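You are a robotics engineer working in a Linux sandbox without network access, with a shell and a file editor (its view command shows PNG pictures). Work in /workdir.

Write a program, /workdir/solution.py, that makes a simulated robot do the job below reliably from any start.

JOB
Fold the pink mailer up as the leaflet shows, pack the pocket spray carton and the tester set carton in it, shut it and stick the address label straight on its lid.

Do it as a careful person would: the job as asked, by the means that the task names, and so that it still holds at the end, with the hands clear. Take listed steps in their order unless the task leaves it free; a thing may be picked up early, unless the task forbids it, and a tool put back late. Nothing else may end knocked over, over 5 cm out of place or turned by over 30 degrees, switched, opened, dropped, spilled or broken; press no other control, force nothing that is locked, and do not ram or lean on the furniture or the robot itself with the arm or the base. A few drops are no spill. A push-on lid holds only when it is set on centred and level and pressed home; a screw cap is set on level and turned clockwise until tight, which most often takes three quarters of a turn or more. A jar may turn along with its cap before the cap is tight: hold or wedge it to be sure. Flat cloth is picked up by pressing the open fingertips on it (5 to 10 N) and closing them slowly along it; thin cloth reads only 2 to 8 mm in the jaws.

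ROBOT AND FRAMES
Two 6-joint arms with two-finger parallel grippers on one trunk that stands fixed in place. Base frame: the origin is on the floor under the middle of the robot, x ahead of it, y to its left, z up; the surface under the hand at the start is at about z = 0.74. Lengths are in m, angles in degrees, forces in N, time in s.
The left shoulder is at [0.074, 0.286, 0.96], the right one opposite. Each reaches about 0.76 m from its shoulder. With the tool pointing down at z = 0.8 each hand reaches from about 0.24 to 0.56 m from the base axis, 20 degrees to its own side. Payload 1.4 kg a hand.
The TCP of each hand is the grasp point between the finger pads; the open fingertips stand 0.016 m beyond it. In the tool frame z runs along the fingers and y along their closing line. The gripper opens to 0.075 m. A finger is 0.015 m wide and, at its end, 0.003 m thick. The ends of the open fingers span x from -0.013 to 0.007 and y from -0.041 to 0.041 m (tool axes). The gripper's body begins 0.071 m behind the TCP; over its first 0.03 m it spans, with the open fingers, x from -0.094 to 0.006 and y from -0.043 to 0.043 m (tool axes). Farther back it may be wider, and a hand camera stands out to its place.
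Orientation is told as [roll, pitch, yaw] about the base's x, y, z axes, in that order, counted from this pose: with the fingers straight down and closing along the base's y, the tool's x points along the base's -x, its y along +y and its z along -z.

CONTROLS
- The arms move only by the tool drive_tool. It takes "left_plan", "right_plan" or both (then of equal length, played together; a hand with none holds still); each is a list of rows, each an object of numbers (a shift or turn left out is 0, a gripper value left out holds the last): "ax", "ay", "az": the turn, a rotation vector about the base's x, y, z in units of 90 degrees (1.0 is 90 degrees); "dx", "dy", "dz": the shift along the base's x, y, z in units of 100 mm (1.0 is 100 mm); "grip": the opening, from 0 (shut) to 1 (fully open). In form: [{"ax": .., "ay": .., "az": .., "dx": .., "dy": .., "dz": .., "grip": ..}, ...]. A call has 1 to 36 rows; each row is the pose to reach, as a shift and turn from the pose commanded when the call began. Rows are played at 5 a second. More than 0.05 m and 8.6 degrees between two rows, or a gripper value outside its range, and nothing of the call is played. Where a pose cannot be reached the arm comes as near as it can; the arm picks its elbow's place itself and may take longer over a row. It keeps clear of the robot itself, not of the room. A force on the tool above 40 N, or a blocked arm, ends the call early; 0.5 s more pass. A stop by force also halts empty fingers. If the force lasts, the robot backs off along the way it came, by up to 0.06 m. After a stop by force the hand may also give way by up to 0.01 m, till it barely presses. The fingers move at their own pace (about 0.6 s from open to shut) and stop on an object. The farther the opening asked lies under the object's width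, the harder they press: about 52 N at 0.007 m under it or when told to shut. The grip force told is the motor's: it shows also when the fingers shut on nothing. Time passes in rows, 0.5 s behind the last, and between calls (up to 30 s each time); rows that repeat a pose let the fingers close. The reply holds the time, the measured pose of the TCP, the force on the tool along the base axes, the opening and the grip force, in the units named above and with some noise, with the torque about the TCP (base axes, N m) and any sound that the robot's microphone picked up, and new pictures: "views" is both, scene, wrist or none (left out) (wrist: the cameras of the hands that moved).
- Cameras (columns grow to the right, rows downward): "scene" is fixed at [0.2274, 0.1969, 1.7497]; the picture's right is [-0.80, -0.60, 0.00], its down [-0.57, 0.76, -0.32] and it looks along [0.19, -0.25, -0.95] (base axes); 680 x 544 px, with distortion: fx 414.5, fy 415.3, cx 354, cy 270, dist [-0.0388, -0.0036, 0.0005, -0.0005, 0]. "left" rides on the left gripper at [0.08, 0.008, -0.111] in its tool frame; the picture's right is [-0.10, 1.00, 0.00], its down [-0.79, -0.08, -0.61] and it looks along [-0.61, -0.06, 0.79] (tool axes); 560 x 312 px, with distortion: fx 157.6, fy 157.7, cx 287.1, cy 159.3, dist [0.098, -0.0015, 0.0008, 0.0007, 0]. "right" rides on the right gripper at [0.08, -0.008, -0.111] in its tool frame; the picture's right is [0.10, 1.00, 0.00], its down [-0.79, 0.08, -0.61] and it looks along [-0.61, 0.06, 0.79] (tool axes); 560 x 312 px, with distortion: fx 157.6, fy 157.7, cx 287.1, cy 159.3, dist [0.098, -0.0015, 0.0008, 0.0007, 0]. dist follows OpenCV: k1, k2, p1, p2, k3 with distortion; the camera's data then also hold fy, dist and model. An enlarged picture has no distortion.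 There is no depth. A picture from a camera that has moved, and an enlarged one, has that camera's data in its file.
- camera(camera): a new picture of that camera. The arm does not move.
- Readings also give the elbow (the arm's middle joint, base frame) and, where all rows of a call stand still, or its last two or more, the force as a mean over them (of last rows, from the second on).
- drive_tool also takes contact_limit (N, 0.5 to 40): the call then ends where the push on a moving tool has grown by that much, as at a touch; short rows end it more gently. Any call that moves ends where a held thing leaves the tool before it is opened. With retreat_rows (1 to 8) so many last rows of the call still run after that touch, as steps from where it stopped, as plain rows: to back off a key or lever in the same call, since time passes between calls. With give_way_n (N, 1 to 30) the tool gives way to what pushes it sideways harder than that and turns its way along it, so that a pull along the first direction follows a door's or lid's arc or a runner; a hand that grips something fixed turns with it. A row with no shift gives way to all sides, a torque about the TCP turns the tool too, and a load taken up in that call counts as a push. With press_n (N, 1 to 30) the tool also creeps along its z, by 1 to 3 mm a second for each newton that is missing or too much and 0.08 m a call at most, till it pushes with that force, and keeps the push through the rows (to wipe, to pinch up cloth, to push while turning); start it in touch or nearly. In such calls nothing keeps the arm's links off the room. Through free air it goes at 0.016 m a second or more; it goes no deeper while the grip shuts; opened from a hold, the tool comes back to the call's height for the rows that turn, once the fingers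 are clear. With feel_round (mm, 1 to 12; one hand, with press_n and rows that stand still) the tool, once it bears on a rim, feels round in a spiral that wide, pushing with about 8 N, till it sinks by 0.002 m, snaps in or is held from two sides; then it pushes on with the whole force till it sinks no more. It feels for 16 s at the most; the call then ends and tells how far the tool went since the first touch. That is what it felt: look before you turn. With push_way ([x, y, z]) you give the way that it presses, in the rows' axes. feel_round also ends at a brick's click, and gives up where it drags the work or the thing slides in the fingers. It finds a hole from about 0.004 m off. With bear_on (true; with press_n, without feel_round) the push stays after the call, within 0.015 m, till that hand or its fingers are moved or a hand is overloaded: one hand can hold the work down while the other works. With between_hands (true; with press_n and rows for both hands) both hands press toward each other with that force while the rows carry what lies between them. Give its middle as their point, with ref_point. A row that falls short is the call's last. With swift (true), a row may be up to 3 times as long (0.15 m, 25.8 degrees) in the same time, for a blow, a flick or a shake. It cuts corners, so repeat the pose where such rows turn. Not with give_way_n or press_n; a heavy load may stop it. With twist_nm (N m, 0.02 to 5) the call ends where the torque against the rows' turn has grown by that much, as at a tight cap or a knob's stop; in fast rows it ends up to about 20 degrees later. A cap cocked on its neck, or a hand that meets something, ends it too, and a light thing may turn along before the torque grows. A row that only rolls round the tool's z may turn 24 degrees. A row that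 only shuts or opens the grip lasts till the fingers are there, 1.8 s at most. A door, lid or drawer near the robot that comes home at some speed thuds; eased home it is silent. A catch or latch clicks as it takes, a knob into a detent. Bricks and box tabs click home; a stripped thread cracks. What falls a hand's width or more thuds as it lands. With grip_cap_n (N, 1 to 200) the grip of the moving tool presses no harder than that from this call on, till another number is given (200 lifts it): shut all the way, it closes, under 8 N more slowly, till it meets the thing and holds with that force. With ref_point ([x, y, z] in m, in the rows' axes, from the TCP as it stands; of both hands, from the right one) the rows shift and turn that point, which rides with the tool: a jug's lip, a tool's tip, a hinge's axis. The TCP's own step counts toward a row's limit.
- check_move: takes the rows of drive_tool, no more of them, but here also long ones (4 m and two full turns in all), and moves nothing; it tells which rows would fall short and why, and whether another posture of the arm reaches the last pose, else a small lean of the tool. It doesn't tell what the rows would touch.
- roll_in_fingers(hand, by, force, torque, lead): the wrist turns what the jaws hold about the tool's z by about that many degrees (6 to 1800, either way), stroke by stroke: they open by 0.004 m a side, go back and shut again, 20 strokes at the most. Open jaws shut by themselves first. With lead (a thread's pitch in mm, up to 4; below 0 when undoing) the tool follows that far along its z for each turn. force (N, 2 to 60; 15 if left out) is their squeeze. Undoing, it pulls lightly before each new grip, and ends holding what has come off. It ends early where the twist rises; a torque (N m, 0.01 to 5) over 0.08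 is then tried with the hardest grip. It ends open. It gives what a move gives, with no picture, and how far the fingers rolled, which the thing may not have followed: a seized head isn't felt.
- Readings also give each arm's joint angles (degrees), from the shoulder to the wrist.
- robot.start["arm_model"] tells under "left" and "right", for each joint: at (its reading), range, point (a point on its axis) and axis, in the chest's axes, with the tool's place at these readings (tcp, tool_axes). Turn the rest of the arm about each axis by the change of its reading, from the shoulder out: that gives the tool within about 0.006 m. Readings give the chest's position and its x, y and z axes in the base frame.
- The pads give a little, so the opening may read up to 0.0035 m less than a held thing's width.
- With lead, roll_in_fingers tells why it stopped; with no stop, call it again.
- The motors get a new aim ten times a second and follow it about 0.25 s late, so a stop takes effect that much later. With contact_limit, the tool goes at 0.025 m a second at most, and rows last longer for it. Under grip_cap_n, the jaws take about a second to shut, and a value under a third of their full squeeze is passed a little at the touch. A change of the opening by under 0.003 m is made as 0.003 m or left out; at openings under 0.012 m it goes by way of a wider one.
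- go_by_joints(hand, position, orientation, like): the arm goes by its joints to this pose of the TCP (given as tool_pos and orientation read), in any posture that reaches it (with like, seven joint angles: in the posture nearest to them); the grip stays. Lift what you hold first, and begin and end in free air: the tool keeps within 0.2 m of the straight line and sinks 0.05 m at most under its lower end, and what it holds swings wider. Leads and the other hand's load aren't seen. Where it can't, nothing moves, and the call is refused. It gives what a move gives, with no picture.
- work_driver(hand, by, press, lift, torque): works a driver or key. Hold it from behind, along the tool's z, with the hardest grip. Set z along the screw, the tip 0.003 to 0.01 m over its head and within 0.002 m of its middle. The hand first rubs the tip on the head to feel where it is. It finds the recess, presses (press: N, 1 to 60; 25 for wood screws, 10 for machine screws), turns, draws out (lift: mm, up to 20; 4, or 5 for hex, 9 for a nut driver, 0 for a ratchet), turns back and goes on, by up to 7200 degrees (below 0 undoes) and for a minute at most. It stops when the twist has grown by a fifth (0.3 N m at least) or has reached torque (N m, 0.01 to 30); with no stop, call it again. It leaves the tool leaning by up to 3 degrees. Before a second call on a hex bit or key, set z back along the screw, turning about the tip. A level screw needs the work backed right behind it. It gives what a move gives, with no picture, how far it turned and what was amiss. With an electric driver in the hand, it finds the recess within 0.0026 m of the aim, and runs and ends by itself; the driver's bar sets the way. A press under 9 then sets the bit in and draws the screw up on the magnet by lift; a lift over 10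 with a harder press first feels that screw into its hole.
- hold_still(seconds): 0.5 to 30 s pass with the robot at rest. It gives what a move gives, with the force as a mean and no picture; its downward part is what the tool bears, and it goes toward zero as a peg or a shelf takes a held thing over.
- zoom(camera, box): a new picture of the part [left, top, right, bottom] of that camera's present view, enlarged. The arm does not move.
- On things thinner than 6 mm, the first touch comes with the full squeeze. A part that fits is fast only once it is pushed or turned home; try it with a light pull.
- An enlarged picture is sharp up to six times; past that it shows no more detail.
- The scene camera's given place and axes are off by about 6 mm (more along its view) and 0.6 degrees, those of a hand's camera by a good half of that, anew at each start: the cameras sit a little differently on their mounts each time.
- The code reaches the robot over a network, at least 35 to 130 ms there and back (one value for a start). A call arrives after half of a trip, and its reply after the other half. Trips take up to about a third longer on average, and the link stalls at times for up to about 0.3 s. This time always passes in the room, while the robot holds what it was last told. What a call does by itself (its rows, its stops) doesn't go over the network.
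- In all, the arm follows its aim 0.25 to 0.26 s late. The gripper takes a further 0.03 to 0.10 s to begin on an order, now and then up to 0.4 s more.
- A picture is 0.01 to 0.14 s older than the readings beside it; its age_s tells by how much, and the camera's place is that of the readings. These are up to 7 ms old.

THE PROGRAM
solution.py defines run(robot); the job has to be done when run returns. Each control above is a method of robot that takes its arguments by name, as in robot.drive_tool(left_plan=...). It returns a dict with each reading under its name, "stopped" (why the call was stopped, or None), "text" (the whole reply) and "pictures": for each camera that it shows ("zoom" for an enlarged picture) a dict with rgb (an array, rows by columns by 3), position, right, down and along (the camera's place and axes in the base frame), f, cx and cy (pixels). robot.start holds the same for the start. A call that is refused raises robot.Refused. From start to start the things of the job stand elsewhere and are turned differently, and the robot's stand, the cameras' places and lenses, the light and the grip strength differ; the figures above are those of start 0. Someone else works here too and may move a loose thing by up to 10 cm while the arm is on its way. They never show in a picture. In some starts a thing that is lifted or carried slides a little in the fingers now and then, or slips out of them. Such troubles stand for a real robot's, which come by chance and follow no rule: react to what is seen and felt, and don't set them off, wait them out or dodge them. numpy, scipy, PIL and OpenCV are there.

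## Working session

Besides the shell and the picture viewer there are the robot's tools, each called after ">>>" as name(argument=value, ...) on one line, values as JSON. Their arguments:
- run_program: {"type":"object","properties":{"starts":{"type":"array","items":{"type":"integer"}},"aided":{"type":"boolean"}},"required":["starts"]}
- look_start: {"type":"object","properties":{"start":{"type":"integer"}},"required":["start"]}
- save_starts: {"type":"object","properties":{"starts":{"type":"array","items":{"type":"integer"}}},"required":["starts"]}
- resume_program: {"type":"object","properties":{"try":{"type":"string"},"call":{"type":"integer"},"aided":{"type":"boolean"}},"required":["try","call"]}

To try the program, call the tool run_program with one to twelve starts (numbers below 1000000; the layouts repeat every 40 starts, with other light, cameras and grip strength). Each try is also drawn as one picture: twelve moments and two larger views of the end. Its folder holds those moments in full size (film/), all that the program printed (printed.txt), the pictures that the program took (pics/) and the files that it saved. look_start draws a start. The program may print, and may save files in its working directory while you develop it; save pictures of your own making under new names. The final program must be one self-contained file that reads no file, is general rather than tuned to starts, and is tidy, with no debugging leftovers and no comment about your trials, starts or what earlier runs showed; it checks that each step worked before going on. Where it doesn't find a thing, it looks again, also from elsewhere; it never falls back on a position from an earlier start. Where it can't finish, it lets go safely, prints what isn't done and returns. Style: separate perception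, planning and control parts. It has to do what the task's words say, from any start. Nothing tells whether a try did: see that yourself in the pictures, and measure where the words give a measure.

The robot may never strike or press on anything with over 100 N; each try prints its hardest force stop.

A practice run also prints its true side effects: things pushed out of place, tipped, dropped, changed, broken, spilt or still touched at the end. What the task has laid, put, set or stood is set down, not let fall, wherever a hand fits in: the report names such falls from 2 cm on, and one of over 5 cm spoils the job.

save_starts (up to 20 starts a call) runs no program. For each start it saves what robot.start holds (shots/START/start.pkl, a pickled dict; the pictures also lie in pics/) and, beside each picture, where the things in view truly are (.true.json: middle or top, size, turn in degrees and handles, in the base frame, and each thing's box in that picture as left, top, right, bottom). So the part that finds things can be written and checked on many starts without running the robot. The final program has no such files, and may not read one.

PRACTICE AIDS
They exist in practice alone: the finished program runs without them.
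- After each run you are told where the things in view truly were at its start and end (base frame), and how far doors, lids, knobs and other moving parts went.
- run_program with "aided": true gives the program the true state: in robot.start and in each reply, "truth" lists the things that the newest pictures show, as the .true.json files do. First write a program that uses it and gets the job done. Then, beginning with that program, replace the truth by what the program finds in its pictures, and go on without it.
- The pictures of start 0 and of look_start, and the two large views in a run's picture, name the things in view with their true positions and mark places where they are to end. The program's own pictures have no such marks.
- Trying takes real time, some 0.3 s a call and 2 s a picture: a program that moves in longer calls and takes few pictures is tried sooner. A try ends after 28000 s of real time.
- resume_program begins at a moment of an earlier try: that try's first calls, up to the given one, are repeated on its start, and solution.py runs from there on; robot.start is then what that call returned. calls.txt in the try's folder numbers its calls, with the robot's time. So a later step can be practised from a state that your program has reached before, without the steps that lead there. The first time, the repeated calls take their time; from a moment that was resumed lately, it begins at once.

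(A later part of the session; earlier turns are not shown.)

```bash
cd /workdir; cat src/e_plan.py src/f_moves.py
```

```text
# ============================================================== planning: room to move

MARGIN = 22.0
GUARD_BALL = (-44, 0, -75, 58)


class Block:
    """A box in the room; `frame` is at its middle."""

    def __init__(self, frame, size):
        self.frame, self.size = frame, vec(*size)

    @classmethod
    def standing(cls, place, size):
        return cls(place @ pose(UP * size[2] / 2), size)

    def distance(self, points):
        beyond = abs(apply(inverse(self.frame), points)) - self.size / 2
        return np.linalg.norm(np.maximum(beyond, 0), axis=-1) + np.minimum(beyond.max(-1), 0)


TABLE_TOP = Block(pose((500, 0, TABLE - 200)), (3000, 3000, 400))
TRUNK = Block(pose((0, 0, 660)), (290, 1200, 400))


def mailer_blocks(base, folds):
    blocks = []
    for name, frame in panel_frames(base, folds).items():
        low, high = PANELS[name].outline.min(0), PANELS[name].outline.max(0)
        blocks.append(Block(frame @ pose((low + high) / 2), high - low + UP * CARD))
    return blocks


def thing_block(name, place):
    """A carton's block, or for the label that of its feeder."""
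    if name == 'label':
        return Block.standing(place @ pose((0, FEEDER_BEHIND_LABEL, -FEEDER[2])), FEEDER)
    return Block.standing(place, CARTONS[name])


class Room:
    """What one arm must keep clear of: blocks, the robot's trunk and the other arm."""

    def __init__(self, hand, on_hand, blocks, other=None):
        self.hand, self.blocks, self.other = hand, blocks, other
        self.on_hand = np.vstack([GUARD_BALL, on_hand])

    def clearances(self, tools):
        """For each pose of a stack, the distance to each thing."""
        centres, radii = arm_balls(self.hand, tools, self.on_hand)
        found = [(block.distance(centres[:, 1:]) - radii[1:]).min(1) for block in self.blocks]
        found.append((TRUNK.distance(centres) - radii).min(1) + MARGIN / 2)
        if self.other:
            spans = np.linalg.norm(centres[:, :, None] - self.other[0][0], axis=-1)
            found.append((spans - radii[:, None] - self.other[1]).min((1, 2)))
        return np.stack(found, 1)


def by_joints(hand, corners):
    """Tool poses close together on straight lines in joint space through the corners."""
    joints = [corners[0]]
    for start, end in zip(corners, corners[1:]):
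        tips = apply(tool_pose(hand, [start, end]), TIP)
        count = int(max(abs(end - start).max() / 6.5, np.linalg.norm(tips[1] - tips[0]) / 32)) + 1
        joints += list(np.linspace(start, end, count + 1)[1:])
    return tool_pose(hand, joints)


def ways_out(hand, tool, height):
    """Joint-space corners of a few ways from a pose up to a height over the table."""
    tip, ways = apply(tool, TIP), []
    for aside in (vec(0, 0, 0), tool[:3, 2] * -60, vec(-70, 0, 0), vec(-20, SIDE[hand] * 100, 0)):
        rise = max(0.0, TABLE + height - tip[2] - aside[2])
        shifts = [aside + UP * rise * part for part in np.linspace(0, 1, int(rise / 55) + 2)]
        joints = joints_for(hand, np.array([pose(shift) @ tool for shift in shifts]))
        corners = [joints_for(hand, tool), *within_range(joints, 5)]
        ways.append([corner for k, corner in enumerate(corners)
                     if k == 0 or abs(corner - corners[k - 1]).max() > 0.01])
    return ways


def plan_travel(room, start, goal):
    """Paths of tool poses from start to goal, the clear and short ones first."""
    hand, options = room.hand, []
    ends = room.clearances(np.array([start, goal]))
    for height in (0, 60, 110, 180, 260):
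        for out in ways_out(hand, start, height):
            for back in ways_out(hand, goal, height):
                path = by_joints(hand, out + back[::-1])
                steps = np.linalg.norm(np.diff(apply(path, [TIP, WRIST]), axis=0), axis=2).max(1)
                gone = np.append(0, np.cumsum(steps))[:, None]
                needed = np.minimum(np.minimum(ends[0] + gone / 6, ends[1] + (gone[-1] - gone) / 6),
                                    MARGIN) - 3
                lack = max(0.0, (needed - room.clearances(path)).max())
                options.append((lack * 200 + gone[-1, 0], lack, path[1:]))
        if sum(lack == 0 for _, lack, _ in options) >= 3:
            break
    return [path for _, _, path in sorted(options, key=lambda option: option[0])]


# ============================================================== planning: the folds
# These ways are lists of stops in the mailer's axes.

LID_LEFT, LID_AWAY = 0.0, -90.0
LANDING = 14
UPRIGHT = {'front': 89, 'back': 89}
GRIPS = {'front': ('front', 45, 38, 40), 'lid': ('back', 50, 138, 40), 'tuck': ('back', 38, 168, 30)}


class Hinge:
    """A place on a crease, from which points are named by radius and angle."""

    def __init__(self, name, station=0.0, folds=UPRIGHT):
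        panel = PANELS[name]
        frame = panel_frames(np.eye(4), folds)[panel.parent]
        self.origin = apply(frame, panel.pivot + abs(panel.axis) * station)
        self.up = frame[:3, 2]
        self.out = frame[:3, :3] @ np.cross(UP, panel.axis)

    def ray(self, angle):
        return self.out * cosd(angle) + self.up * sind(angle)

    def at(self, radius, angle, behind=0.0):
        """The point on the flap when folded to `angle`, or so far off its outer face."""
        return self.origin + radius * self.ray(angle) + behind * self.ray(angle - 90)

    def press(self, radius, angle, rotation, moment=0.0, behind=4.0, **more):
        """Shut fingertips that push the flap to `angle` against its crease's moment (N mm)."""
        return touch(self.at(radius, angle, behind), rotation,
                     push=self.ray(angle + 90) * moment / radius, **{'speed': 70, **more})


def stance(hand, inward=0.0, forward=0.0, yaw=0.0, facing=LID_AWAY):
    """A lean of the tool in the axes of a mailer that faces a given way."""
    return turn((0, 0, -facing)) @ lean(hand, inward, forward, yaw)


def touch(point, rotation, gap=0.0, across=0.0, **more):
    return Stop(tip_at(point, rotation, across), gap, **more)


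def press_on(point, rotation, force):
    """Come down gently on a point and push."""
    down = touch(point, rotation, speed=LANDING)
    return [down.moved(UP * 14), down, down.but(push=UP * -force)]


def pinch_way(hand, place, angle):
    """Take the front wall, or the lid by its top or a wing, and hold it upright."""
    crease, station, radius, inward = GRIPS[place]
    hinge = Hinge(crease, -SIDE[hand] * station)

    def grip(at, gap, forward=0, **more):
        return touch(hinge.at(radius, at), stance(hand, inward, forward, -90), gap, **more)

    around = grip(angle - 2, 60 if crease == 'back' else 40, speed=80)
    away = UP * {'front': 45, 'lid': 90, 'tuck': 60}[place]
    first = grip(angle - 1, around.gap, 8 * (place != 'front')).moved(away)
    return [first, around, grip(90, 30, speed=60), grip(90, 0, rest=0.4), grip(90, 0, push=UP * -5)]


def prise_way():
    """Raise the flat lid by a finger's pad set against the tuck flap's edge."""
    hinge, radius, gap = Hinge('back'), TUCK_END - HALF_V, 40

    def pad(point, push=(0, 0, 0), **more):
        return touch(point, stance('left', 6, facing=LID_LEFT), gap, gap / 2, push=push, **more)

    def raised(angle):
        lift = 180 * min(1, angle / 18) / radius
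        return pad(hinge.at(radius, angle), lift * hinge.ray(angle + 90) - 5 * hinge.ray(angle),
                   speed=50, rest=2.0 * (angle == 34))

    outside = hinge.at(radius + 9, 0) + UP * 0.5
    return [pad(outside + UP * 14), pad(outside, speed=LANDING), pad(outside, UP * -3),
            pad(hinge.at(radius, 0), UP * -3 - hinge.out * 7, speed=20),
            *map(raised, np.linspace(0, 34, 6)),
            pad(hinge.at(radius + 2, 24), speed=80), pad(hinge.at(radius + 12, 17), speed=80)]


def back_wall_way():
    """Slip under the raised tuck flap and bend the back wall well beyond upright."""
    hinge = Hinge('back')

    def tip(radius, angle, inward, moment=140, **more):
        return hinge.press(radius, angle, stance('left', inward, facing=LID_LEFT), moment, **more)

    return [tip(240, 10, 40, 0, behind=0), tip(222, 1.5, 40, 0, behind=0),
            tip(200, 2, 40, 0, behind=0), tip(192, 12, 45),
            *(tip(185, angle, 50, speed=100) for angle in range(20, 77, 14)),
            tip(100, 84, 55, speed=100), tip(46, 90, 55, speed=100),
            *(tip(46, angle, 50, speed=40) for angle in (100, 110, 120, 130)),
            tip(46, 138, 45, 160, speed=40, rest=10),
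            tip(46, 120, 50, 70), tip(46, 100, 50, 0), tip(46, 70, 50, 0), tip(80, 45, 50, 0)]


def hold_down_way(hand):
    """Press on the base while the other hand bends a wall."""
    if hand == 'right':
        return press_on(vec(0, -30, CARD + 1), stance(hand, 40, facing=LID_LEFT), 18)
    return press_on(vec(-50, 18, CARD + 1), stance(hand, 0, 32, facing=LID_LEFT), 15)


def tilt_way(angle):
    """Lean the pinched lid back from where it rests, so that the front wall's edge rises."""
    hinge, held = Hinge('back'), pinch_way('left', 'lid', 90)[-2]
    return [held.placed(about(hinge.origin, (to - 90, 0, 0))).but(push=hinge.ray(to) * -3, rest=0, speed=60)
            for to in np.linspace(90, angle - 18, 5)]


def front_wall_way():
    """The stops that slip the fingertips under the lifted front wall, and those that bend it."""
    hinge = Hinge('front', 35)

    def tip(radius, angle, inward=50, moment=150, **more):
        return hinge.press(radius, angle, stance('right', inward, facing=LID_LEFT), moment,
                           **{'speed': 40, **more})

    under = [tip(radius, 0, 40, 0, behind=-height) for radius, height in ((70, 24), (66, 3), (47, 3))]
    return under, [tip(46, 15, 42, 60), tip(45, 30, 46, 100), *(tip(45, angle) for angle in range(45, 136, 15)),
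                   tip(45, 148, 45, 300, rest=12), tip(45, 135, 45, 100), tip(45, 120, 50, 50),
                   tip(45, 100, 50, 0), tip(45, 70, 50, 0), tip(90, 55, 50, 0, speed=100)]


def ear_way(hand, wall):
    """Push an ear round and far beyond its place, so that it springs back to just there."""
    back = wall == 'back'
    hinge = Hinge(f'{wall} ear{MARK[hand]}', (HALF_V + 26) * (1 if back else -1))

    def tip(angle, moment=45, radius=36, behind=5, **more):
        part = np.clip(angle / 130, 0, 1)
        rotation = stance(hand, 45 + 17 * part, 35 * part if back else 20 - 13 * part)
        return hinge.press(radius, angle, rotation, moment, behind, **more).moved(UP * -8 * part)

    start = tip(0, 0, 38, 22)
    return [start.moved(UP * 45), start, tip(0, 0, 38), *map(tip, range(15, 136, 15)),
            tip(150, rest=8), *(tip(angle, 0) for angle in (130, 110, 90, 70)),
            tip(45, 0, 50).moved(UP * 40)]


def scoop_way(hand):
    """The fingertips go under the lifted side flap. Gives stops and the mailer's lift at each."""
    hinge = Hinge('outer' + MARK[hand], -13)
    lifts = [100, 100, *range(94, 3, -10)]
    radii = [148, *np.interp(lifts[1:], (4, 80, 100), (90, 100, 114))]
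    angles = [-11, *np.interp(lifts[1:], (4, 100), (42, -15))]
    return [hinge.press(radius, angle, stance(hand, 55, 10 + angle / 5), behind=0).moved(UP * lift)
            for radius, angle, lift in zip(radii, angles, lifts)], lifts


def roll_way(hand):
    """Raise the outer wall, roll the inner wall over the ears and squeeze both together."""
    hinge = Hinge('outer' + MARK[hand], -13)

    def inner(inside, height, inward, gap, push=(0, 0), **more):
        return touch(hinge.origin - hinge.out * inside + UP * height, stance(hand, inward, 28), gap,
                     -SIDE[hand] * gap / 2, push=UP * push[1] - hinge.out * push[0], **more)

    return [hinge.press(70, 58, stance(hand, 55, 25), 90), hinge.press(45, 70, stance(hand, 55, 28), 90),
            hinge.press(45, 92, stance(hand, 50, 28), 150),
            inner(-4, 92, 45, 0, (2, 0), speed=70), inner(12, 94, 45, 0, (2.5, -0.5), speed=70),
            inner(28, 86, 35, 30, (2, -1.5), speed=50), inner(38, 66, 22, 54, (1, -2.5), speed=50),
            inner(36, 48, 15, 48, (0, -2.5), speed=40), inner(30, 33, 8, 38, (0, -2), speed=40),
            inner(24, 24, 0, 29, (0, -1), speed=40), inner(15, 22, 0, 19, speed=20),
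            inner(7, 22, 0, 8, speed=20), inner(3, 22, 0, 0, rest=0.6)]


def click_way(hand):
    """Press on the double wall's top, which drives its tab home."""
    way = press_on(vec(-SIDE[hand] * (HALF_U - 3), -3, WALL + CARD), stance(hand, 12, 22, -70), 13)
    return way + [way[1], way[0].moved(UP * 20, speed=100)]


def wing_way(hand):
    hinge = Hinge('wing' + MARK[hand], LID_V + 60)

    def tip(angle, moment=70, radius=38, behind=5, **more):
        rotation = stance(hand, 60, 35 * np.clip(angle / 130, 0, 1))
        return hinge.press(radius, angle, rotation, moment, behind, **more)

    return [tip(0, 0, 75, 32), tip(0, 0, 38, 32), tip(0, 0), *map(tip, range(15, 151, 15)),
            tip(162, rest=8), *(tip(angle, 0) for angle in (140, 115, 90, 65)), tip(45, 0, 70)]


def tuck_way(hand):
    """Turn the pinched tuck flap about its crease, then let go of it."""
    held = pinch_way(hand, 'tuck', 90)[-2]

    def flap(angle):
        lid = -max(0, angle - 50) / 2
        return panel_frames(np.eye(4), {'back': 90, 'lid': lid, 'tuck': angle})['tuck']

    def turned(angle, **more):
        return held.placed(flap(angle) @ inverse(flap(0))).but(**{'push': UP * -2, 'rest': 0, **more})

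    free = turned(50, gap=36, push=(0, 0, 0), rest=0.6)
    return [*map(turned, range(0, 81, 10)), turned(88, rest=6), turned(70), turned(50), free,
            free.moved(free.tool[:3, 2] * -60)]


def lid_way(hand, folds):
    """One finger leads the tuck flap in behind the front wall, the other presses the lid shut."""
    station, first, slack = -SIDE[hand] * 5, folds.get('lid', 0), folds['tuck']
    top = Hinge('lid', station)

    def straddle(lid, tuck, radius, forward, inward=0.0, onward=0.0, gap=None, behind=2.5):
        point = Hinge('tuck', station, {**UPRIGHT, 'lid': lid}).at(radius, tuck, behind)
        gap = gap or ((point - top.origin) @ top.ray(lid + 90) - 1) / cosd(lid - forward)
        spoke = unit(top.origin - point)
        return touch(point, stance(hand, 15, forward, -90), gap, -SIDE[hand] * gap / 2, speed=40,
                     push=spoke * inward + np.cross(spoke, (1, 0, 0)) * onward)

    def press(angle, gap, forward, force, **more):
        return touch(top.at(64, angle, 1.5), stance(hand, 15, forward, -90), gap,
                     SIDE[hand] * gap / 2, push=UP * -force, speed=30, **more)

    start = straddle(first, slack, 44, 10, gap=70, behind=22)
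    return [start.moved(UP * 15), start, straddle(first, slack, 44, 10, gap=70),
            straddle(first + 4, slack + 15, 42, 10, 1.5, 0.3, 70), straddle(first + 6, 78, 42, 8, 3.5, 0.4, 70),
            straddle(first + 8, 92, 40, 6, 3.7, 0.3, 60), straddle(first + 12, 104, 36, 6, 3.7, 0.6),
            straddle(28, 110, 35, 6, 3.2, 1.6), straddle(40, 112, 35, 8, 2, 2),
            *(straddle(lid, 112, 35, lid - 37, 1, 2) for lid in (50, 58, 65)),
            press(70, 56, 26, 2), press(76, 66, 20, 3), press(90, 70, 15, 5), press(90, 70, 15, 10, rest=8),
            press(90, 70, 15, 0), press(90, 70, 15, 0).moved(UP * 70, speed=100)]


# ============================================================== planning: the cartons

GRIP_DEPTH = 9.0


def carton_balls(name, held):
    """Balls in tool axes that fill a carton in the hand."""
    spots = [CARTONS[name] * (a, b, 1) / 2 - vec(a, b, 0) * 12 for a in (-1, 0, 1) for b in (-1, 1)]
    return np.c_[apply(inverse(held), spots), [14] * len(spots)]


def packed_place(name, base):
    """Where a carton is let go: just over the floor, or over the carton that went in first."""
    return base @ pose((0, -3, 13 if name == 'spray' else 24), turn((7, 0, 0)))


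def plan_carry(room, name, start, goal):
    """How much room the best grip leaves, the tool in the carton's axes, and the goal either way round."""
    options = []
    for spin in (0, 180):
        for tilt in (-12, 0, 12, 24, 36):
            held = tip_at(UP * (CARTONS[name][2] - GRIP_DEPTH), turn((0, 0, spin)) @ lean('left', 0, tilt))
            clearance = room.clearances((start @ held)[None]).min()
            for end in (goal, goal @ flat_shift((0, 0, 180))):
                tools = np.array([start @ held, end @ held])
                ease = min(joint_room(room.hand, np.vstack([tools, pose(UP * 50) @ tools])).min() - 4, clearance)
                options.append((min(ease, 12) - abs(tilt - 6) / 12, held, end))
    return max(options, key=lambda option: option[0])


# ============================================================== planning: the label

BITE = 13.0
LABEL_SPOT = pose((20, 0, WALL + CARD))


class LabelGrip:
    """A pinch on the label's free end by fingers that come `askew`; ways are in the label's axes."""

    LAYING_SLOPE = 48

    def __init__(self, slope, askew, flip):
        self.slope, self.askew, self.flip = slope, askew, flip
        z = vec(sind(askew), cosd(askew), 0)
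        x = np.cross(UP, z) * flip
        self.axes = np.stack([x, np.cross(z, x), z], 1)

    def at(self, v, w, slope, gap=0.0, **more):
        """The stop with the lower fingertip at this place and the label's end bent up by `slope`."""
        return touch(vec(0, v, w), turn((-slope, 0, 0)) @ self.axes, gap, -self.flip * gap / 2,
                     **{'speed': 30, **more})

    def take_way(self):
        end, slope = -LABEL[1] / 2, self.slope
        v, w = end + BITE * cosd(slope), -BITE * sind(slope)
        clear = self.at(v - 18, w - 3, slope, 40)
        return [clear.moved(UP * 40), clear, self.at(v, w, slope, 36), self.at(end + BITE - 2, -2, slope, 20),
                self.at(end + BITE, 2, slope, rest=0.8)]

    def peel_way(self):
        return [self.at(v, w, self.slope) for v, w in ((-20, 25), (-10, 50), (0, 85))]

    def label_balls(self):
        """Balls in tool axes that fill the label in the jaws."""
        spots = [(u, v, 0) for u in (-20, 20) for v in (25, 55)]
        return np.c_[apply(inverse(self.at(0, 0, 0).tool), spots), [14] * len(spots)]

    def lay_way(self, free=LABEL[1] - BITE):
        """Set the far edge down, lower the rest about it and slip out from under the near end."""
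        def hinged(angle, lift=0):
            return self.at(LABEL[1] / 2 - free * cosd(angle), free * sind(angle) + lift, self.LAYING_SLOPE)

        end = LABEL[1] / 2 - free
        return [hinged(50, 25), hinged(50, 5), *map(hinged, (40, 25, 10, 4)),
                self.at(end, 4, self.LAYING_SLOPE, 24, rest=1), self.at(-55, 4, self.LAYING_SLOPE, 24),
                self.at(-75, 30, self.LAYING_SLOPE, 24)]


def smooth_way():
    """Press the label down spot by spot, from its far end on."""
    way = []
    for v in (30, 10, -10, -32):
        above, down, pressed = press_on(apply(LABEL_SPOT, (0, v, 1)), stance('right', 0, 15), 7)
        way += [stop.but(gap=34) for stop in (above, down, pressed.but(rest=0.6), down, above.but(speed=60))]
    return way
```

```bash
cd /workdir; cat src/f_places.py src/g_ctrl.py
```

```text
# ============================================================== planning: places on the table

WALLS_UP = {'front': 86, 'back': 80}
BASE_CORNERS = PANELS['base'].outline
BEST_SPOT = vec(400, -10)


def side_folded(hand):
    return {name + MARK[hand]: 90 for name in ('front ear', 'back ear', 'outer', 'top', 'inner')}


TRAY = {'front': 90, 'back': 90, **side_folded('right'), **side_folded('left')}
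SHUT = {**TRAY, 'lid': 90, 'tuck': 90, 'wing+': 90, 'wing-': 90}


def thinned(balls, cell=16):
    return balls[np.unique(np.round(balls / cell), axis=0, return_index=True)[1]]


def shortfall(have, want, unit_of_cost):
    return (np.maximum(want - have, 0) / unit_of_cost) ** 2


def candidate_places(facing):
    return np.array([flat_pose(x, y, facing + yaw) for yaw in (0, -8, 8, -16, 16)
                     for x in range(315, 511, 15) for y in range(-180, 181, 15)])


class Stage:
    """The room that the mailer in one state and the hands' ways on it take up, in its axes."""

    def __init__(self, facing, folds, ways, carried=BASE_CORNERS):
        self.facing, self.carried, self.tools = facing, carried, {}
        card = MAILER.points('edge', np.eye(4), folds)
        self.card, self.hands = thinned(np.c_[card, np.zeros(len(card))]), np.zeros((0, 4))
        for hand, way in ways.items():
            self.tools[hand] = np.array([stop.tool for stop in way])
            for stop in way:
                balls = np.vstack([GUARD_BALL, hand_balls(stop.gap)])
                self.hands = np.vstack([self.hands, np.c_[apply(stop.tool, balls[:, :3]), balls[:, 3]]])
        self.hands = thinned(self.hands[self.hands[:, 2] - self.hands[:, 3] < 135])
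        low = self.hands[(self.hands[:, 3] < GUARD_BALL[3]) & (self.hands[:, 2] - self.hands[:, 3] < 90)]
        self.balls = np.vstack([self.card, low])

    @staticmethod
    def clearance(block, bases, balls):
        return (block.distance(apply(bases, balls[:, :3])) - balls[:, 3]).min(-1, initial=500)

    def costs(self, bases, table, places):
        """How ill each of a stack of poses suits the stage, by cause."""
        costs = {'edge': shortfall(table.inset(apply(bases, self.carried)).min(-1), 12, 4),
                 'back': shortfall(self.clearance(table, bases, self.card), 20, 5),
                 'trunk': shortfall(self.clearance(TRUNK, bases, self.hands), 10, 4)
                 + shortfall(self.clearance(TRUNK, bases, self.card), 0, 12)}
        for hand, tools in self.tools.items():
            costs[hand] = shortfall(joint_room(hand, bases[:, None] @ tools).min(-1), 12, 2.5)
        for name, place in places.items():
            near = shortfall(self.clearance(thing_block(name, place), bases, self.balls), 22, 5)
            costs[name] = np.minimum(near, 14) if name in CARTONS else near
        return costs

    def rating(self, bases, table, places):
        """All costs together, with that of lying far from the middle or turned aside."""
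        askew = wrap(np.degrees(np.arctan2(bases[:, 1, 0], bases[:, 0, 0])) - self.facing)
        return (sum(self.costs(bases, table, places).values()) + (askew / 8) ** 2
                + (np.linalg.norm(bases[:, :2, 3] - BEST_SPOT, axis=1) / 70) ** 2)

    def best_place(self, table, places):
        bases = candidate_places(self.facing)
        return bases[self.rating(bases, table, places).argmin()]

    def swept(self, bases):
        """The balls in the room that are low enough to meet a carton."""
        low = self.balls[self.balls[:, 2] - self.balls[:, 3] < 28]
        return thinned(np.c_[apply(bases, low[:, :3]).reshape(-1, 3), np.tile(low[:, 3], len(bases))], 10)


def side_stage(hand):
    """One hand folds the ears and the double wall on its side while the other holds the mailer."""
    holder, (scoop, lifts) = OTHER[hand], scoop_way(hand)
    holds = pinch_way(holder, 'front', 86) + pinch_way(holder, 'lid', 80) * (hand == 'right')
    return Stage(LID_AWAY, {**WALLS_UP, **(side_folded('right') if hand == 'left' else {})}, {
        holder: holds + [holds[-1].moved(UP * lifts[0])],
        hand: ear_way(hand, 'front') + ear_way(hand, 'back') + scoop + roll_way(hand) + click_way(hand)})


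def wall_stage():
    under, bend = front_wall_way()
    left = (prise_way() + back_wall_way() + pinch_way('left', 'lid', 78) + tilt_way(78)
            + hold_down_way('left') + pinch_way('left', 'front', 86))
    return Stage(LID_LEFT, {}, {'left': left, 'right': hold_down_way('right') + under + bend},
                 np.vstack([BASE_CORNERS * (0.8, 1, 1), (0, TUCK_END + 5, 0)]))


def lid_stage(hand, grip=None):
    """Both hands fold the wings, `hand` shuts the lid and the right one lays the label."""
    ways = {each: pinch_way(each, 'tuck', 90) + wing_way(each) for each in HANDS}
    ways[hand] += tuck_way(hand) + lid_way(hand, {'tuck': 42})
    if grip:
        ways['right'] += [stop.placed(LABEL_SPOT) for stop in grip.lay_way()]
    return Stage(LID_AWAY, TRAY, ways)


def plan_label(table, label, bases):
    """The grip that best takes the label and lays it on the mailer at one of these poses.

    Gives the grips with their costs at each pose."""
    options = []
    for flip in (-1, 1):
        for askew in range(-60, 61, 15):
            def taking(slope):
                grip = LabelGrip(slope, askew, flip)
                tools = label @ np.array([stop.tool for stop in grip.take_way() + grip.peel_way()])
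                trunk = Room('right', hand_balls(40), []).clearances(tools).min()
                return (shortfall(joint_room('right', tools).min(), 10, 2.5) + shortfall(trunk, 15, 4)
                        + ((slope - 58) / 8) ** 2 + (askew / 25) ** 2), slope

            cost, slope = min(map(taking, range(40, 76, 5)))
            options.append((cost, LabelGrip(slope, askew, flip)))
    rated = []
    for cost, grip in sorted(options, key=lambda option: option[0])[:8]:
        stage = Stage(LID_AWAY, SHUT, {'right': [stop.placed(LABEL_SPOT) for stop in grip.lay_way()]})
        rated.append((grip, cost + sum(stage.costs(bases, table, {'label': label}).values())))
    return rated


def plan_finish(table, label):
    """Which hand shuts the lid and how the label is gripped, so that one place suits both."""
    bases = candidate_places(LID_AWAY)
    shutting = {hand: lid_stage(hand).rating(bases, table, {'label': label}) + 2 * (hand == 'right')
                for hand in HANDS}
    options = [((shutting[hand] + costs).min(), hand, grip)
               for grip, costs in plan_label(table, label, bases) for hand in HANDS]
    return min(options, key=lambda option: option[0])[1:]


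def plan_slide(stage, start, goal, table, places):
    """Poses on a way over the table from start to goal that keeps the stage clear of things."""
    swing = wrap(yaw_of(goal) - yaw_of(start))
    count = int(max(abs(swing) / 8, np.linalg.norm((goal - start)[:2, 3]) / 20)) + 7
    parts = np.linspace(0, 1, count)
    yaws = yaw_of(start) + swing * np.interp(range(count), (2, count - 3), (0, 1))
    line = start[:2, 3] + parts[:, None] * (goal - start)[:2, 3]
    asides = level_grid((-135, -135), (136, 136), 15, 0).reshape(-1, 3)[:, :2]
    moves = (np.linalg.norm(asides[:, None] - asides, axis=2) / 16) ** 2
    total, came_from = np.where(asides.any(1), np.inf, 0), []
    for place, yaw in zip(line[1:], yaws[1:]):
        bases = np.repeat(flat_pose(*place, yaw)[None], len(asides), 0)
        bases[:, :2, 3] += asides
        came_from.append((total + moves).argmin(1))
        total = (total + moves).min(1) + sum(stage.costs(bases, table, places).values())
    chosen = [len(asides) // 2]
    for step in came_from[::-1]:
        chosen.insert(0, step[chosen[0]])
    way = line + asides[chosen]
    way[1:-1] = (way[:-2] + 2 * way[1:-1] + way[2:]) / 4
    return np.array([flat_pose(*place, yaw) for place, yaw in zip(way, yaws)])


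def in_the_way(name, place, swept):
    return (thing_block(name, place).distance(swept[:, :3]) - swept[:, 3]).min() < 6


def plan_parking(room, name, table, places, swept):
    """A pose for a carton clear of what will be swept, from which it can be packed later."""
    outline = np.vstack([face.edge for face in SHAPES[name].faces.values()])[::4]
    spots = np.array([flat_pose(x, y, yaw) for x in range(200, 640, 15) for y in range(-150, 450, 15)
                      for yaw in range(0, 180, 30)])
    spots = spots[(table.inset(apply(spots, outline * 0.8)).min(1) > 0)]
    points = apply(spots, outline)
    spans, nearest = cKDTree(swept[:, :2]).query(points[..., :2], 3)
    clearance = (spans - swept[nearest, 3]).min((1, 2))
    clearance[cKDTree(swept[:, :2]).query(spots[:, :2, 3])[0] < 35] = -50
    for block in [table] + [thing_block(other, place) for other, place in places.items() if other != name]:
        clearance = np.minimum(clearance, block.distance(points).min(1) - 8)
    merit = (np.minimum(clearance, 20) + np.minimum(clearance, 50) / 5
             - np.linalg.norm(spots[:, :2, 3] - (330, 330), axis=1) / 40)
    box = packed_place(name, flat_pose(*BEST_SPOT, LID_AWAY))
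    for spot in spots[np.argsort(-merit)[:150]]:
        if (plan_carry(room, name, places[name], spot)[0] > 0 and plan_carry(room, name, spot, box)[0] > 0):
            return spot
    raise Failure('there is no room to put a carton aside')


def pressing_tools(hand, points):
    """Tool poses for pressing on points of the table; they tilt ahead to reach far ones."""
    far = np.linalg.norm((points - SHOULDER * (1, SIDE[hand], 1))[..., :2], axis=-1)
    poses = np.array([tip_at(vec(0, 0, 0), lean(hand, 22, forward)) for forward in range(31)])
    tools = poses[np.clip((far - 400) / 6, 0, 30).astype(int)]
    tools[..., :3, 3] += points
    return tools


def plan_drag(path, table, blocks):
    """Each hand's poses as it presses on the flat blank, for as much of a path as both can follow."""
    grid = level_grid((-180, -80), (181, 241), 20, CARD + 1).reshape(-1, 3)
    ring = np.c_[arc((0, 0), 24, 0, 315, 8), np.zeros(8)]
    spots = grid[np.all([np.any([face.holds(grid + step + 0.01) for face in MAILER.faces.values()], 0)
                         for step in ring], 0)]
    points, tools, room = apply(path, spots), {}, {}
    for hand in HANDS:
        tools[hand] = pressing_tools(hand, points)
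        clearances = Room(hand, hand_balls(0), blocks).clearances(tools[hand].reshape(-1, 4, 4))
        clearance = np.minimum(clearances.min(1), clearances[:, -1] - 40)
        room[hand] = np.min([joint_room(hand, tools[hand]) - 6, clearance.reshape(points.shape[:2]) / 2 - 6,
                             table.inset(points) / 2 - 8], 0)
    beside = points[:, :, None, 1] - points[:, None, :, 1]
    ease = np.minimum(np.minimum(room['left'][:, :, None], room['right'][:, None, :]), (beside - 90) / 4)
    ease = np.minimum.accumulate(ease, 0)
    span = np.linalg.norm(spots[:, None] - spots, axis=2)
    off_centre = np.linalg.norm((spots[:, None] + spots) / 2 - (0, 41, 0), axis=2)
    steps = (ease > 0).sum(0) * (span > 150)
    score = steps + np.minimum(span, 260) / 30 - off_centre / 60 + np.clip(ease[-1], 0, 10) / 10
    pair = np.unravel_index(np.where(steps > 2, score, -99).argmax(), score.shape)
    require(steps[pair] > 2, 'the blank lies out of reach')
    return {hand: tools[hand][:steps[pair], spot] for hand, spot in zip(HANDS, pair)}


def plan_look(room, target, inward, forward=10, yaw=0):
    """A pose from which the hand's camera has a point in view, as near the given lean as there is room."""
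    options = [(abs(more) / 15 + abs(ahead) / 10 + abs(distance - 115) / 25,
                lean(room.hand, inward + more, forward + ahead, yaw), distance)
               for more in (0, -15, 15, -30) for ahead in (0, -10, 12, 24) for distance in (115, 85, 150, 200)]
    tools = np.array([tip_at(target - rotation[:, 2] * distance, rotation) for _, rotation, distance in options])
    costs = (shortfall(room.clearances(tools).min(1), 22, 4) + shortfall(joint_room(room.hand, tools), 10, 2)
             + [option[0] for option in options])
    return tools[costs.argmin()]


# ============================================================== control

ROWS_PER_SECOND = 5
ROWS_PER_CALL = 36
JOINT_STIFFNESS = vec(80, 80, 80, 10, 10, 10)
JOINT_FRICTION = vec(0.3, 0.5, 0.35, 0.25, 0.15, 0.08)
UNSEEN_GIVE = 0.1
TURN_SPEED = 36


class Arm:
    """One arm: what its motors read, what it was told, and how far both are from the truth."""

    def __init__(self, hand):
        self.hand = hand
        self.offsets = np.zeros(6)
        self.mount = np.zeros(6)
        self.sag = np.zeros(6)
        self.reading = self.gap = self.command = self.aim = None

    def update(self, reply):
        hand = self.hand
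        angles = Rotation.from_euler('xyz', reply[hand + '_orientation'], degrees=True)
        self.reading = pose(vec(*reply[hand + '_tool_pos']) * 1000, angles.as_matrix() @ DOWN)
        self.gap = reply[hand + '_finger_gap'] * 1000

    def relax(self):
        """Take the measured pose as the commanded one, as the robot does after a stop."""
        self.command = self.reading
        self.aim = Stop(self.tool, self.aim.gap if self.aim else min(self.gap, FULL_GAP))

    def recalibrate(self, offsets, mount):
        self.offsets, self.mount = offsets, mount
        self.aim = Stop(self.shifted(self.command, offsets - self.sag), self.aim.gap)

    def learn_sag(self, rate=0.6):
        """In free air, what the joints lag behind their aim is made up for from now on."""
        if joint_room(self.hand, self.reading) > 2:
            self.sag = np.clip(self.sag + rate * self.give, -2, 2)

    def shifted(self, tool, offsets):
        joints = joints_for(self.hand, tool)
        return tool_pose(self.hand, joints + offsets) @ inverse(tool_pose(self.hand, joints)) @ tool

    @property
    def give(self):
        """How far the joints lie behind their command because of a load."""
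        return joints_for(self.hand, self.command) - joints_for(self.hand, self.reading) - self.sag

    @property
    def tool(self):
        return self.shifted(self.reading, self.offsets - UNSEEN_GIVE * self.give)

    @property
    def tip(self):
        return apply(self.tool, TIP)

    @property
    def lag(self):
        """How far the fingertips are from where they were sent."""
        return apply(self.aim.tool, TIP) - self.tip

    @property
    def load(self):
        """The force that the fingertips exert, from how far the soft joints give way."""
        torques = JOINT_STIFFNESS * np.radians(self.give)
        slopes = tip_slopes(self.hand, joints_for(self.hand, self.reading)) / JOINT_FRICTION
        return np.linalg.lstsq(slopes.T, torques / JOINT_FRICTION, rcond=None)[0]

    def push_for(self, shift):
        """The added force that moves the fingertips by `shift` under an unchanged load."""
        slopes = tip_slopes(self.hand, joints_for(self.hand, self.reading))
        return np.linalg.solve(slopes / JOINT_STIFFNESS @ slopes.T, shift / 1000)

    def command_for(self, stop):
        give = 0
        if stop.push.any():
            slopes = tip_slopes(self.hand, joints_for(self.hand, stop.tool))
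            give = np.degrees(stop.push @ slopes / JOINT_STIFFNESS) * (1 + UNSEEN_GIVE)
        return self.shifted(stop.tool, give + self.sag - self.offsets)

    def legs(self, stops, least=None):
        """For each stop, the stops that lead there, one for each row and no fewer than `least` says."""
        here, legs = self.aim, []
        for stop, fewest in zip(stops, least or [1] * len(stops)):
            rows = []
            there = stop.but(tool=here.tool if stop.tool is None else stop.tool,
                             gap=here.gap if stop.gap is None else stop.gap)
            start, end = apply(here.tool, TIP), apply(there.tool, TIP)
            swing = turn_of(there.tool[:3, :3] @ here.tool[:3, :3].T)
            first, last = self.command_for(here), self.command_for(there)
            count = int(np.ceil(max(
                ROWS_PER_SECOND * np.linalg.norm(end - start) / there.speed,
                ROWS_PER_SECOND * np.linalg.norm(swing) / TURN_SPEED,
                np.linalg.norm(there.push - here.push) / 3,
                np.linalg.norm((last - first)[:3, 3]) / 42,
                np.linalg.norm(turn_of(last[:3, :3] @ first[:3, :3].T)) / 7.8, fewest) - 0.01))
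            for part in np.arange(1, count + 1) / count:
                rows.append(Stop(
                    tip_at(start + (end - start) * part, turn(swing * part) @ here.tool[:3, :3]),
                    here.gap + (there.gap - here.gap) * part,
                    here.push + (there.push - here.push) * part))
            legs.append(rows + rows[-1:] * round(there.rest * ROWS_PER_SECOND))
            here = there
        return legs

    def plan(self, rows):
        """The rows as drive_tool takes them."""
        keys = ('dx', 'dy', 'dz', 'ax', 'ay', 'az', 'grip')
        plan = []
        for row in rows:
            command = self.command_for(row)
            plan.append(dict(zip(keys, map(float, (
                *(command - self.command)[:3, 3] / 100,
                *turn_of(command[:3, :3] @ self.command[:3, :3].T) / 90,
                np.clip(row.gap / FULL_GAP, 0, 1))))))
        return plan


class Rig:
    """Both arms and the cameras, in true millimetres."""

    def __init__(self, robot):
        self.robot = robot
        self.arms = {hand: Arm(hand) for hand in HANDS}
        self.scene_place = vec(*robot.start['pictures']['scene']['position']) * 1000
        self.scene_error = np.eye(4)
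        self.gains = {camera: white_balance(picture['rgb'])
                      for camera, picture in robot.start['pictures'].items()}
        self.heard = ''
        self.take(robot.start)
        for arm in self.arms.values():
            arm.relax()

    def __getitem__(self, hand):
        return self.arms[hand]

    def take(self, reply):
        for hand, arm in self.arms.items():
            if hand + '_tool_pos' in reply:
                arm.update(reply)
        self.heard += reply['text']
        return reply

    def move(self, ways, in_step=False, **options):
        """Play each hand's stops, `in_step` stop by stop; False if that was cut short."""
        least = None
        if in_step:
            least = [max(map(len, pair)) for pair in zip(*(self[hand].legs(ways[hand]) for hand in HANDS))]
        rows = {hand: sum(self[hand].legs(stops, least), []) for hand, stops in ways.items()}
        count = max(map(len, rows.values()))
        for first in range(0, count, ROWS_PER_CALL):
            last = min(count, first + ROWS_PER_CALL)
            part = {hand: [way[min(k, len(way) - 1)] for k in range(first, last)]
                    for hand, way in rows.items()}
            plans = {hand + '_plan': self[hand].plan(part[hand]) for hand in part}
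            try:
                reply = self.take(self.robot.drive_tool(**plans, **options))
            except self.robot.Refused:
                return False
            for hand, way in part.items():
                self[hand].aim, self[hand].command = way[-1], self[hand].command_for(way[-1])
            aims = {hand: [arm.aim] for hand, arm in self.arms.items()}
            short = [hand for hand in part if hand + ' hand out of reach' in reply['text']]
            for hand in (HANDS if reply['stopped'] else short):
                self[hand].relax()
            slipped = re.match(r'stopped in row (\d+).*held thing left', reply['stopped'] or '')
            if slipped:
                rest = {hand: way[min(first + int(slipped[1]), len(way)) - 1:]
                        for hand, way in rows.items()}
                return self.move({**aims, **rest}, **options)
            if reply['stopped'] or any(float(by) > 0.03 for by in re.findall(r'short by ([\d.]+) m', reply['text'])):
                return False
            if short and last < count:
                return self.move({hand: way[min(last, len(way) - 1):] for hand, way in rows.items()}, **options)
        return True

    def can_follow(self, hand, stops):
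        """Whether the robot would let the hand go through these stops."""
        picked = stops[::-(len(stops) // ROWS_PER_CALL + 1)][::-1]
        with suppress(self.robot.Refused):
            return 'fall short' not in self.robot.check_move(**{hand + '_plan': self[hand].plan(picked)})['text']

    def wait(self, seconds):
        self.take(self.robot.hold_still(seconds=seconds))

    def view(self, camera, box=None):
        """A new picture, placed where its camera truly is as far as that is known."""
        if box is None:
            picture = self.robot.camera(camera=camera)['pictures'][camera]
        else:
            picture = self.robot.zoom(camera=camera, box=[int(b) for b in box])['pictures']['zoom']
        return self.placed(camera, picture)

    def placed(self, camera, picture):
        view = View(picture, self.gains[camera])
        if camera == 'scene':
            view.frame = self.scene_error @ view.told
        else:
            arm = self[camera]
            view.hand, view.reading, view.gap = camera, arm.reading, arm.gap
            view.frame = camera_place(view, arm.tool, arm.mount)
        for hand, arm in self.arms.items():
            centres, radii = arm_balls(hand, arm.tool[None], hand_balls(arm.gap))
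            view.hide_behind(centres[0], radii)
        return view

    def place_again(self, view):
        """Put an earlier picture where the newest calibration says that it was taken."""
        if view.hand:
            arm = self[view.hand]
            view.frame = camera_place(view, arm.shifted(view.reading, arm.offsets), arm.mount)
        else:
            view.frame = self.scene_error @ view.told
```

```bash
cd /workdir; cat src/h_job.py src/i_eyes.py; 
```

```text
# ============================================================== control: the job

PARKED = vec(-40, 5, 98, 72, 90, 0)
FULL_GRIP = 200


class Hands:
    """Moves of the two hands about the mailer and the other things."""

    def __init__(self, robot):
        self.rig = Rig(robot)
        self.base = None
        self.folds = {}
        self.table = None
        self.places = {}
        self.loads = {hand: np.zeros((0, 4)) for hand in HANDS}
        self.holds = {}

    def move(self, ways, **options):
        require(self.rig.move(ways, **options), 'a hand was stopped on its way')

    def go(self, hand, *stops, **options):
        self.move({hand: list(stops)}, **options)

    def obstacles(self, *left_out):
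        blocks = [thing_block(name, place) for name, place in self.places.items() if name not in left_out]
        return blocks + [self.table] * (self.table is not None)

    def room(self, hand, gap=FULL_GAP):
        other = self.rig[OTHER[hand]]
        blocks = [TABLE_TOP, *self.obstacles()]
        if self.base is not None:
            blocks += mailer_blocks(self.base, self.folds)
        return Room(hand, np.vstack([hand_balls(gap), self.loads[hand]]), blocks, arm_balls(
            other.hand, other.aim.tool[None], np.vstack([GUARD_BALL, hand_balls(other.gap)])))

    def travel(self, hand, goal):
        """Through free air to a stop."""
        arm = self.rig[hand]
        gap = arm.aim.gap if goal.gap is None else goal.gap
        room = self.room(hand, max(gap, arm.gap))
        options = []
        for path in plan_travel(room, arm.aim.tool, goal.tool)[:5]:
            gaps = np.interp(range(len(path)), (len(path) * 0.3, len(path) * 0.7), (arm.aim.gap, gap))
            options.append([Stop(tool, opening, speed=190) for tool, opening in zip(path, gaps)]
                           + [Stop(goal.tool, gap)])
        self.go(hand, *next((way for way in options if self.rig.can_follow(hand, way)), options[0]))
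        arm.learn_sag()

    def park(self, *hands):
        for hand in hands:
            self.let_go(hand)
            goal = tool_pose(hand, PARKED)
            if np.linalg.norm((self.rig[hand].aim.tool - goal)[:3, 3]) > 5:
                self.travel(hand, Stop(goal))

    def play(self, hand, way, **options):
        self.go(hand, *(stop.placed(self.base) for stop in way), **options)

    def work(self, hand, way, **options):
        """Go to the start of a way that is given in the mailer's axes and follow it."""
        self.travel(hand, way[0].placed(self.base))
        self.play(hand, way[1:], **options)

    def back_off(self, hand, shift):
        """Ease the push, then draw back."""
        here = Stop(self.rig[hand].tool)
        self.go(hand, here, here.moved(shift))

    def let_go(self, hand):
        """Free the mailer from a hand that pinches it or presses on it."""
        if hand in self.holds:
            place, way_back = self.holds.pop(hand)
            here = Stop(self.rig[hand].tool)
            self.go(hand, here, *[here.but(gap=44, rest=0.4)] * (place in GRIPS),
                    here.moved(self.base[:3, :3] @ way_back, speed=100))

    def stand_clear(self):
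        """After a mishap: take the load off both hands, free them and park them."""
        for hand in HANDS:
            arm = self.rig[hand]
            with suppress(Failure):
                if hand not in self.holds and self.room(hand, arm.gap).clearances(arm.tool[None]).min() < 5:
                    self.go(hand, Stop(arm.tool), Stop(gap=min(arm.gap + 14, FULL_GAP), rest=0.4),
                            grip_cap_n=FULL_GRIP)
                    self.back_off(hand, UP * 15 - arm.tool[:3, 2] * 50)
        for hand in HANDS:
            with suppress(Failure):
                self.park(hand)

    def insist(self, step, *details, tries=3):
        """Do a step, which checks its own result, until it has worked."""
        for attempt in range(1, tries + 1):
            try:
                return step(*details)
            except Failure:
                if attempt == tries:
                    raise
                self.stand_clear()


# ============================================================== control: looking

FINGERTIP_BOX = (200, 100, 380, 200)
HIGH_LOOKS = [(170, 0, 10, 0), (70, 15, 10, -60)]
CLOSE_LOOKS = [(50, 0, 10, 0), (50, 45, 10, 0), (60, 15, 25, 20), (60, 10, 0, -70), (110, 10, 5, 0)]
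SEARCH_SPOTS = [(480, 60), (480, 300), (330, 330), (600, 200)]


class Eyes(Hands):
    """Looking for things, and finding out how far the robot is from what it reads."""

    def __init__(self, robot):
        super().__init__(robot)
        self.survey = Survey(self.rig)
        self.overviews = [self.rig.placed(*entry) for entry in robot.start['pictures'].items()]

    def look_from(self, hand, spot, height, inward, forward, yaw):
        rotation = lean(hand, inward, forward, yaw)
        tool = tip_at(spot + UP * height - rotation[:, 2] * (1, 1, 0) * 40, rotation)
        self.travel(hand, Stop(within_reach(hand, tool), FULL_GAP))
        return self.rig.view(hand)

    def find(self, shape, yaws, hands, height=TABLE):
        """Search the whole table, in more and more pictures until the thing is there."""
        views = self.overviews
        for hand, (x, y) in [(None, (0, 0))] + [(hand, spot) for spot in SEARCH_SPOTS for hand in hands]:
            if hand:
                views = [self.look_from(hand, vec(x, SIDE[hand] * y, TABLE), 200, 0, 12, 0)]
                self.park(hand)
            rough, score = search(views, shape, yaws, height=height)
            if score > 0.5:
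                return refine(views, shape, rough)[0]
        raise Failure(f'the {shape.colour} thing is nowhere to be seen')

    def blank_from_above(self):
        """Where the scene camera sees the flat blank with both hands out of the way, or None."""
        self.park(*HANDS)
        self.overviews.append(self.rig.view('scene'))
        rough, score = search(self.overviews[-1:], MAILER, range(0, 360, 6))
        return refine(self.overviews[-1:], MAILER, rough)[0] if score > 0.45 else None

    def calibrate(self, looks):
        """Picture the flat blank from the scene camera and from several poses of each hand."""
        survey, rough = self.survey, looks is HIGH_LOOKS
        before = self.blank_from_above()
        self.base = self.find(MAILER, range(0, 360, 6), HANDS) if before is None else before
        survey.blank_lies_at(self.base)
        rim = MAILER.points('outline', self.base, {})
        survey.add_picture(self.rig.view('scene', self.overviews[-1].box_round(rim)), True)
        for hand in HANDS:
            used = 0
            for k, look in enumerate(looks):
                view = self.look_from(hand, apply(survey.blank, (0, 20, 0)), *look)
                used += survey.add_picture(view, rough)
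                if rough:
                    self.overviews.append(view)
                elif k % 3 == 0:
                    survey.add_fingertips(self.rig.view(hand, FINGERTIP_BOX))
                survey.settle()
            self.park(hand)
            require(used >= len(looks) / 2, f'the {hand} camera does not make out the blank')
        self.base, after = survey.blank, self.blank_from_above()
        if after is not None and apart(after, self.base) > 8:
            survey.forget_placing()
            raise Failure('the blank was moved')

    def find_thing(self, name):
        if name == 'label':
            self.places[name] = self.find(SHAPES[name], range(-180, 0, 9), ['right'], TABLE + FEEDER[2])
        else:
            self.places[name] = self.find(SHAPES[name], range(0, 180, 9), ['left'])

    def find_things(self):
        for view in self.overviews:
            self.rig.place_again(view)
        for name in SHAPES:
            self.find_thing(name)
        self.table = Table(self.overviews, self.obstacles() + mailer_blocks(self.base, {}))

    def loose_folds(self):
        """The creases that may have sprung a little, with the degrees by which they may be off."""
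        spreads = {'back': 3, 'front': 3, 'lid': 2, 'outer+': 1.5, 'outer-': 1.5}
        return {**spreads, **{name: 6 for name in self.folds if name[:4] in ('tuck', 'wing') or 'ear' in name}}

    def view_of(self, hand, point, *lean_of_hand):
        self.let_go(hand)
        self.travel(hand, Stop(plan_look(self.room(hand), point, *lean_of_hand), FULL_GAP))
        return self.rig.view(hand)

    def mailer_view(self, hand, height=20):
        point = apply(self.base, UP * height) + (0, SIDE[hand] * 50, 0)
        return self.view_of(hand, point, 35)

    def spot_mailer(self, views):
        found = locate(views, MAILER, self.base, self.folds, self.loose_folds())
        if found:
            self.base, self.folds = found
        return bool(found)

    def look(self, hand):
        """Find the mailer anew with this hand's camera, if need be with the others too."""
        if not self.spot_mailer([self.mailer_view(hand)]):
            self.park(hand)
            views = [self.rig.view('scene'), self.look_from(hand, self.base[:3, 3], 300, 20, 12, 0)]
            require(self.spot_mailer(views) and self.spot_mailer([self.mailer_view(hand)]),
                    'the mailer is not where it was')

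    def measure(self, hand, creases, angles, height=20):
        """The angle of a fold that has just been made."""
        views = [self.mailer_view(hand, height)]
        self.folds.update(dict.fromkeys(creases, scan_fold(views, self.base, self.folds, creases, angles)))
        self.base, self.folds, _ = refine(views, MAILER, self.base, self.folds, self.loose_folds())
        return self.folds[creases[0]]

    def approach(self, hand, way_of):
        """Go to the start of a way on the free mailer, making sure there that it has not been moved."""
        for _ in range(3):
            self.look(hand)
            way = way_of()
            self.travel(hand, way[0].placed(self.base))
            if not was_moved([self.rig.view(hand)], MAILER, self.base, self.folds):
                return way[1:]
        raise Failure('the mailer does not lie still')

    def look_at(self, name):
        """Find a carton or the label anew from close by; search the table if it is gone."""
        hand, shape = 'right' if name == 'label' else 'left', SHAPES[name]
        for attempt in range(3):
            place = self.places[name]
            found = locate([self.view_of(hand, place[:3, 3], 15 * attempt)], shape, place)
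            if found:
                self.places[name] = found[0]
                if apart(found[0], place) < 40:
                    return
            else:
                self.park(hand)
                self.overviews = [self.rig.view('scene')]
                self.find_thing(name)
        raise Failure(f'the {name} cannot be made out')
```

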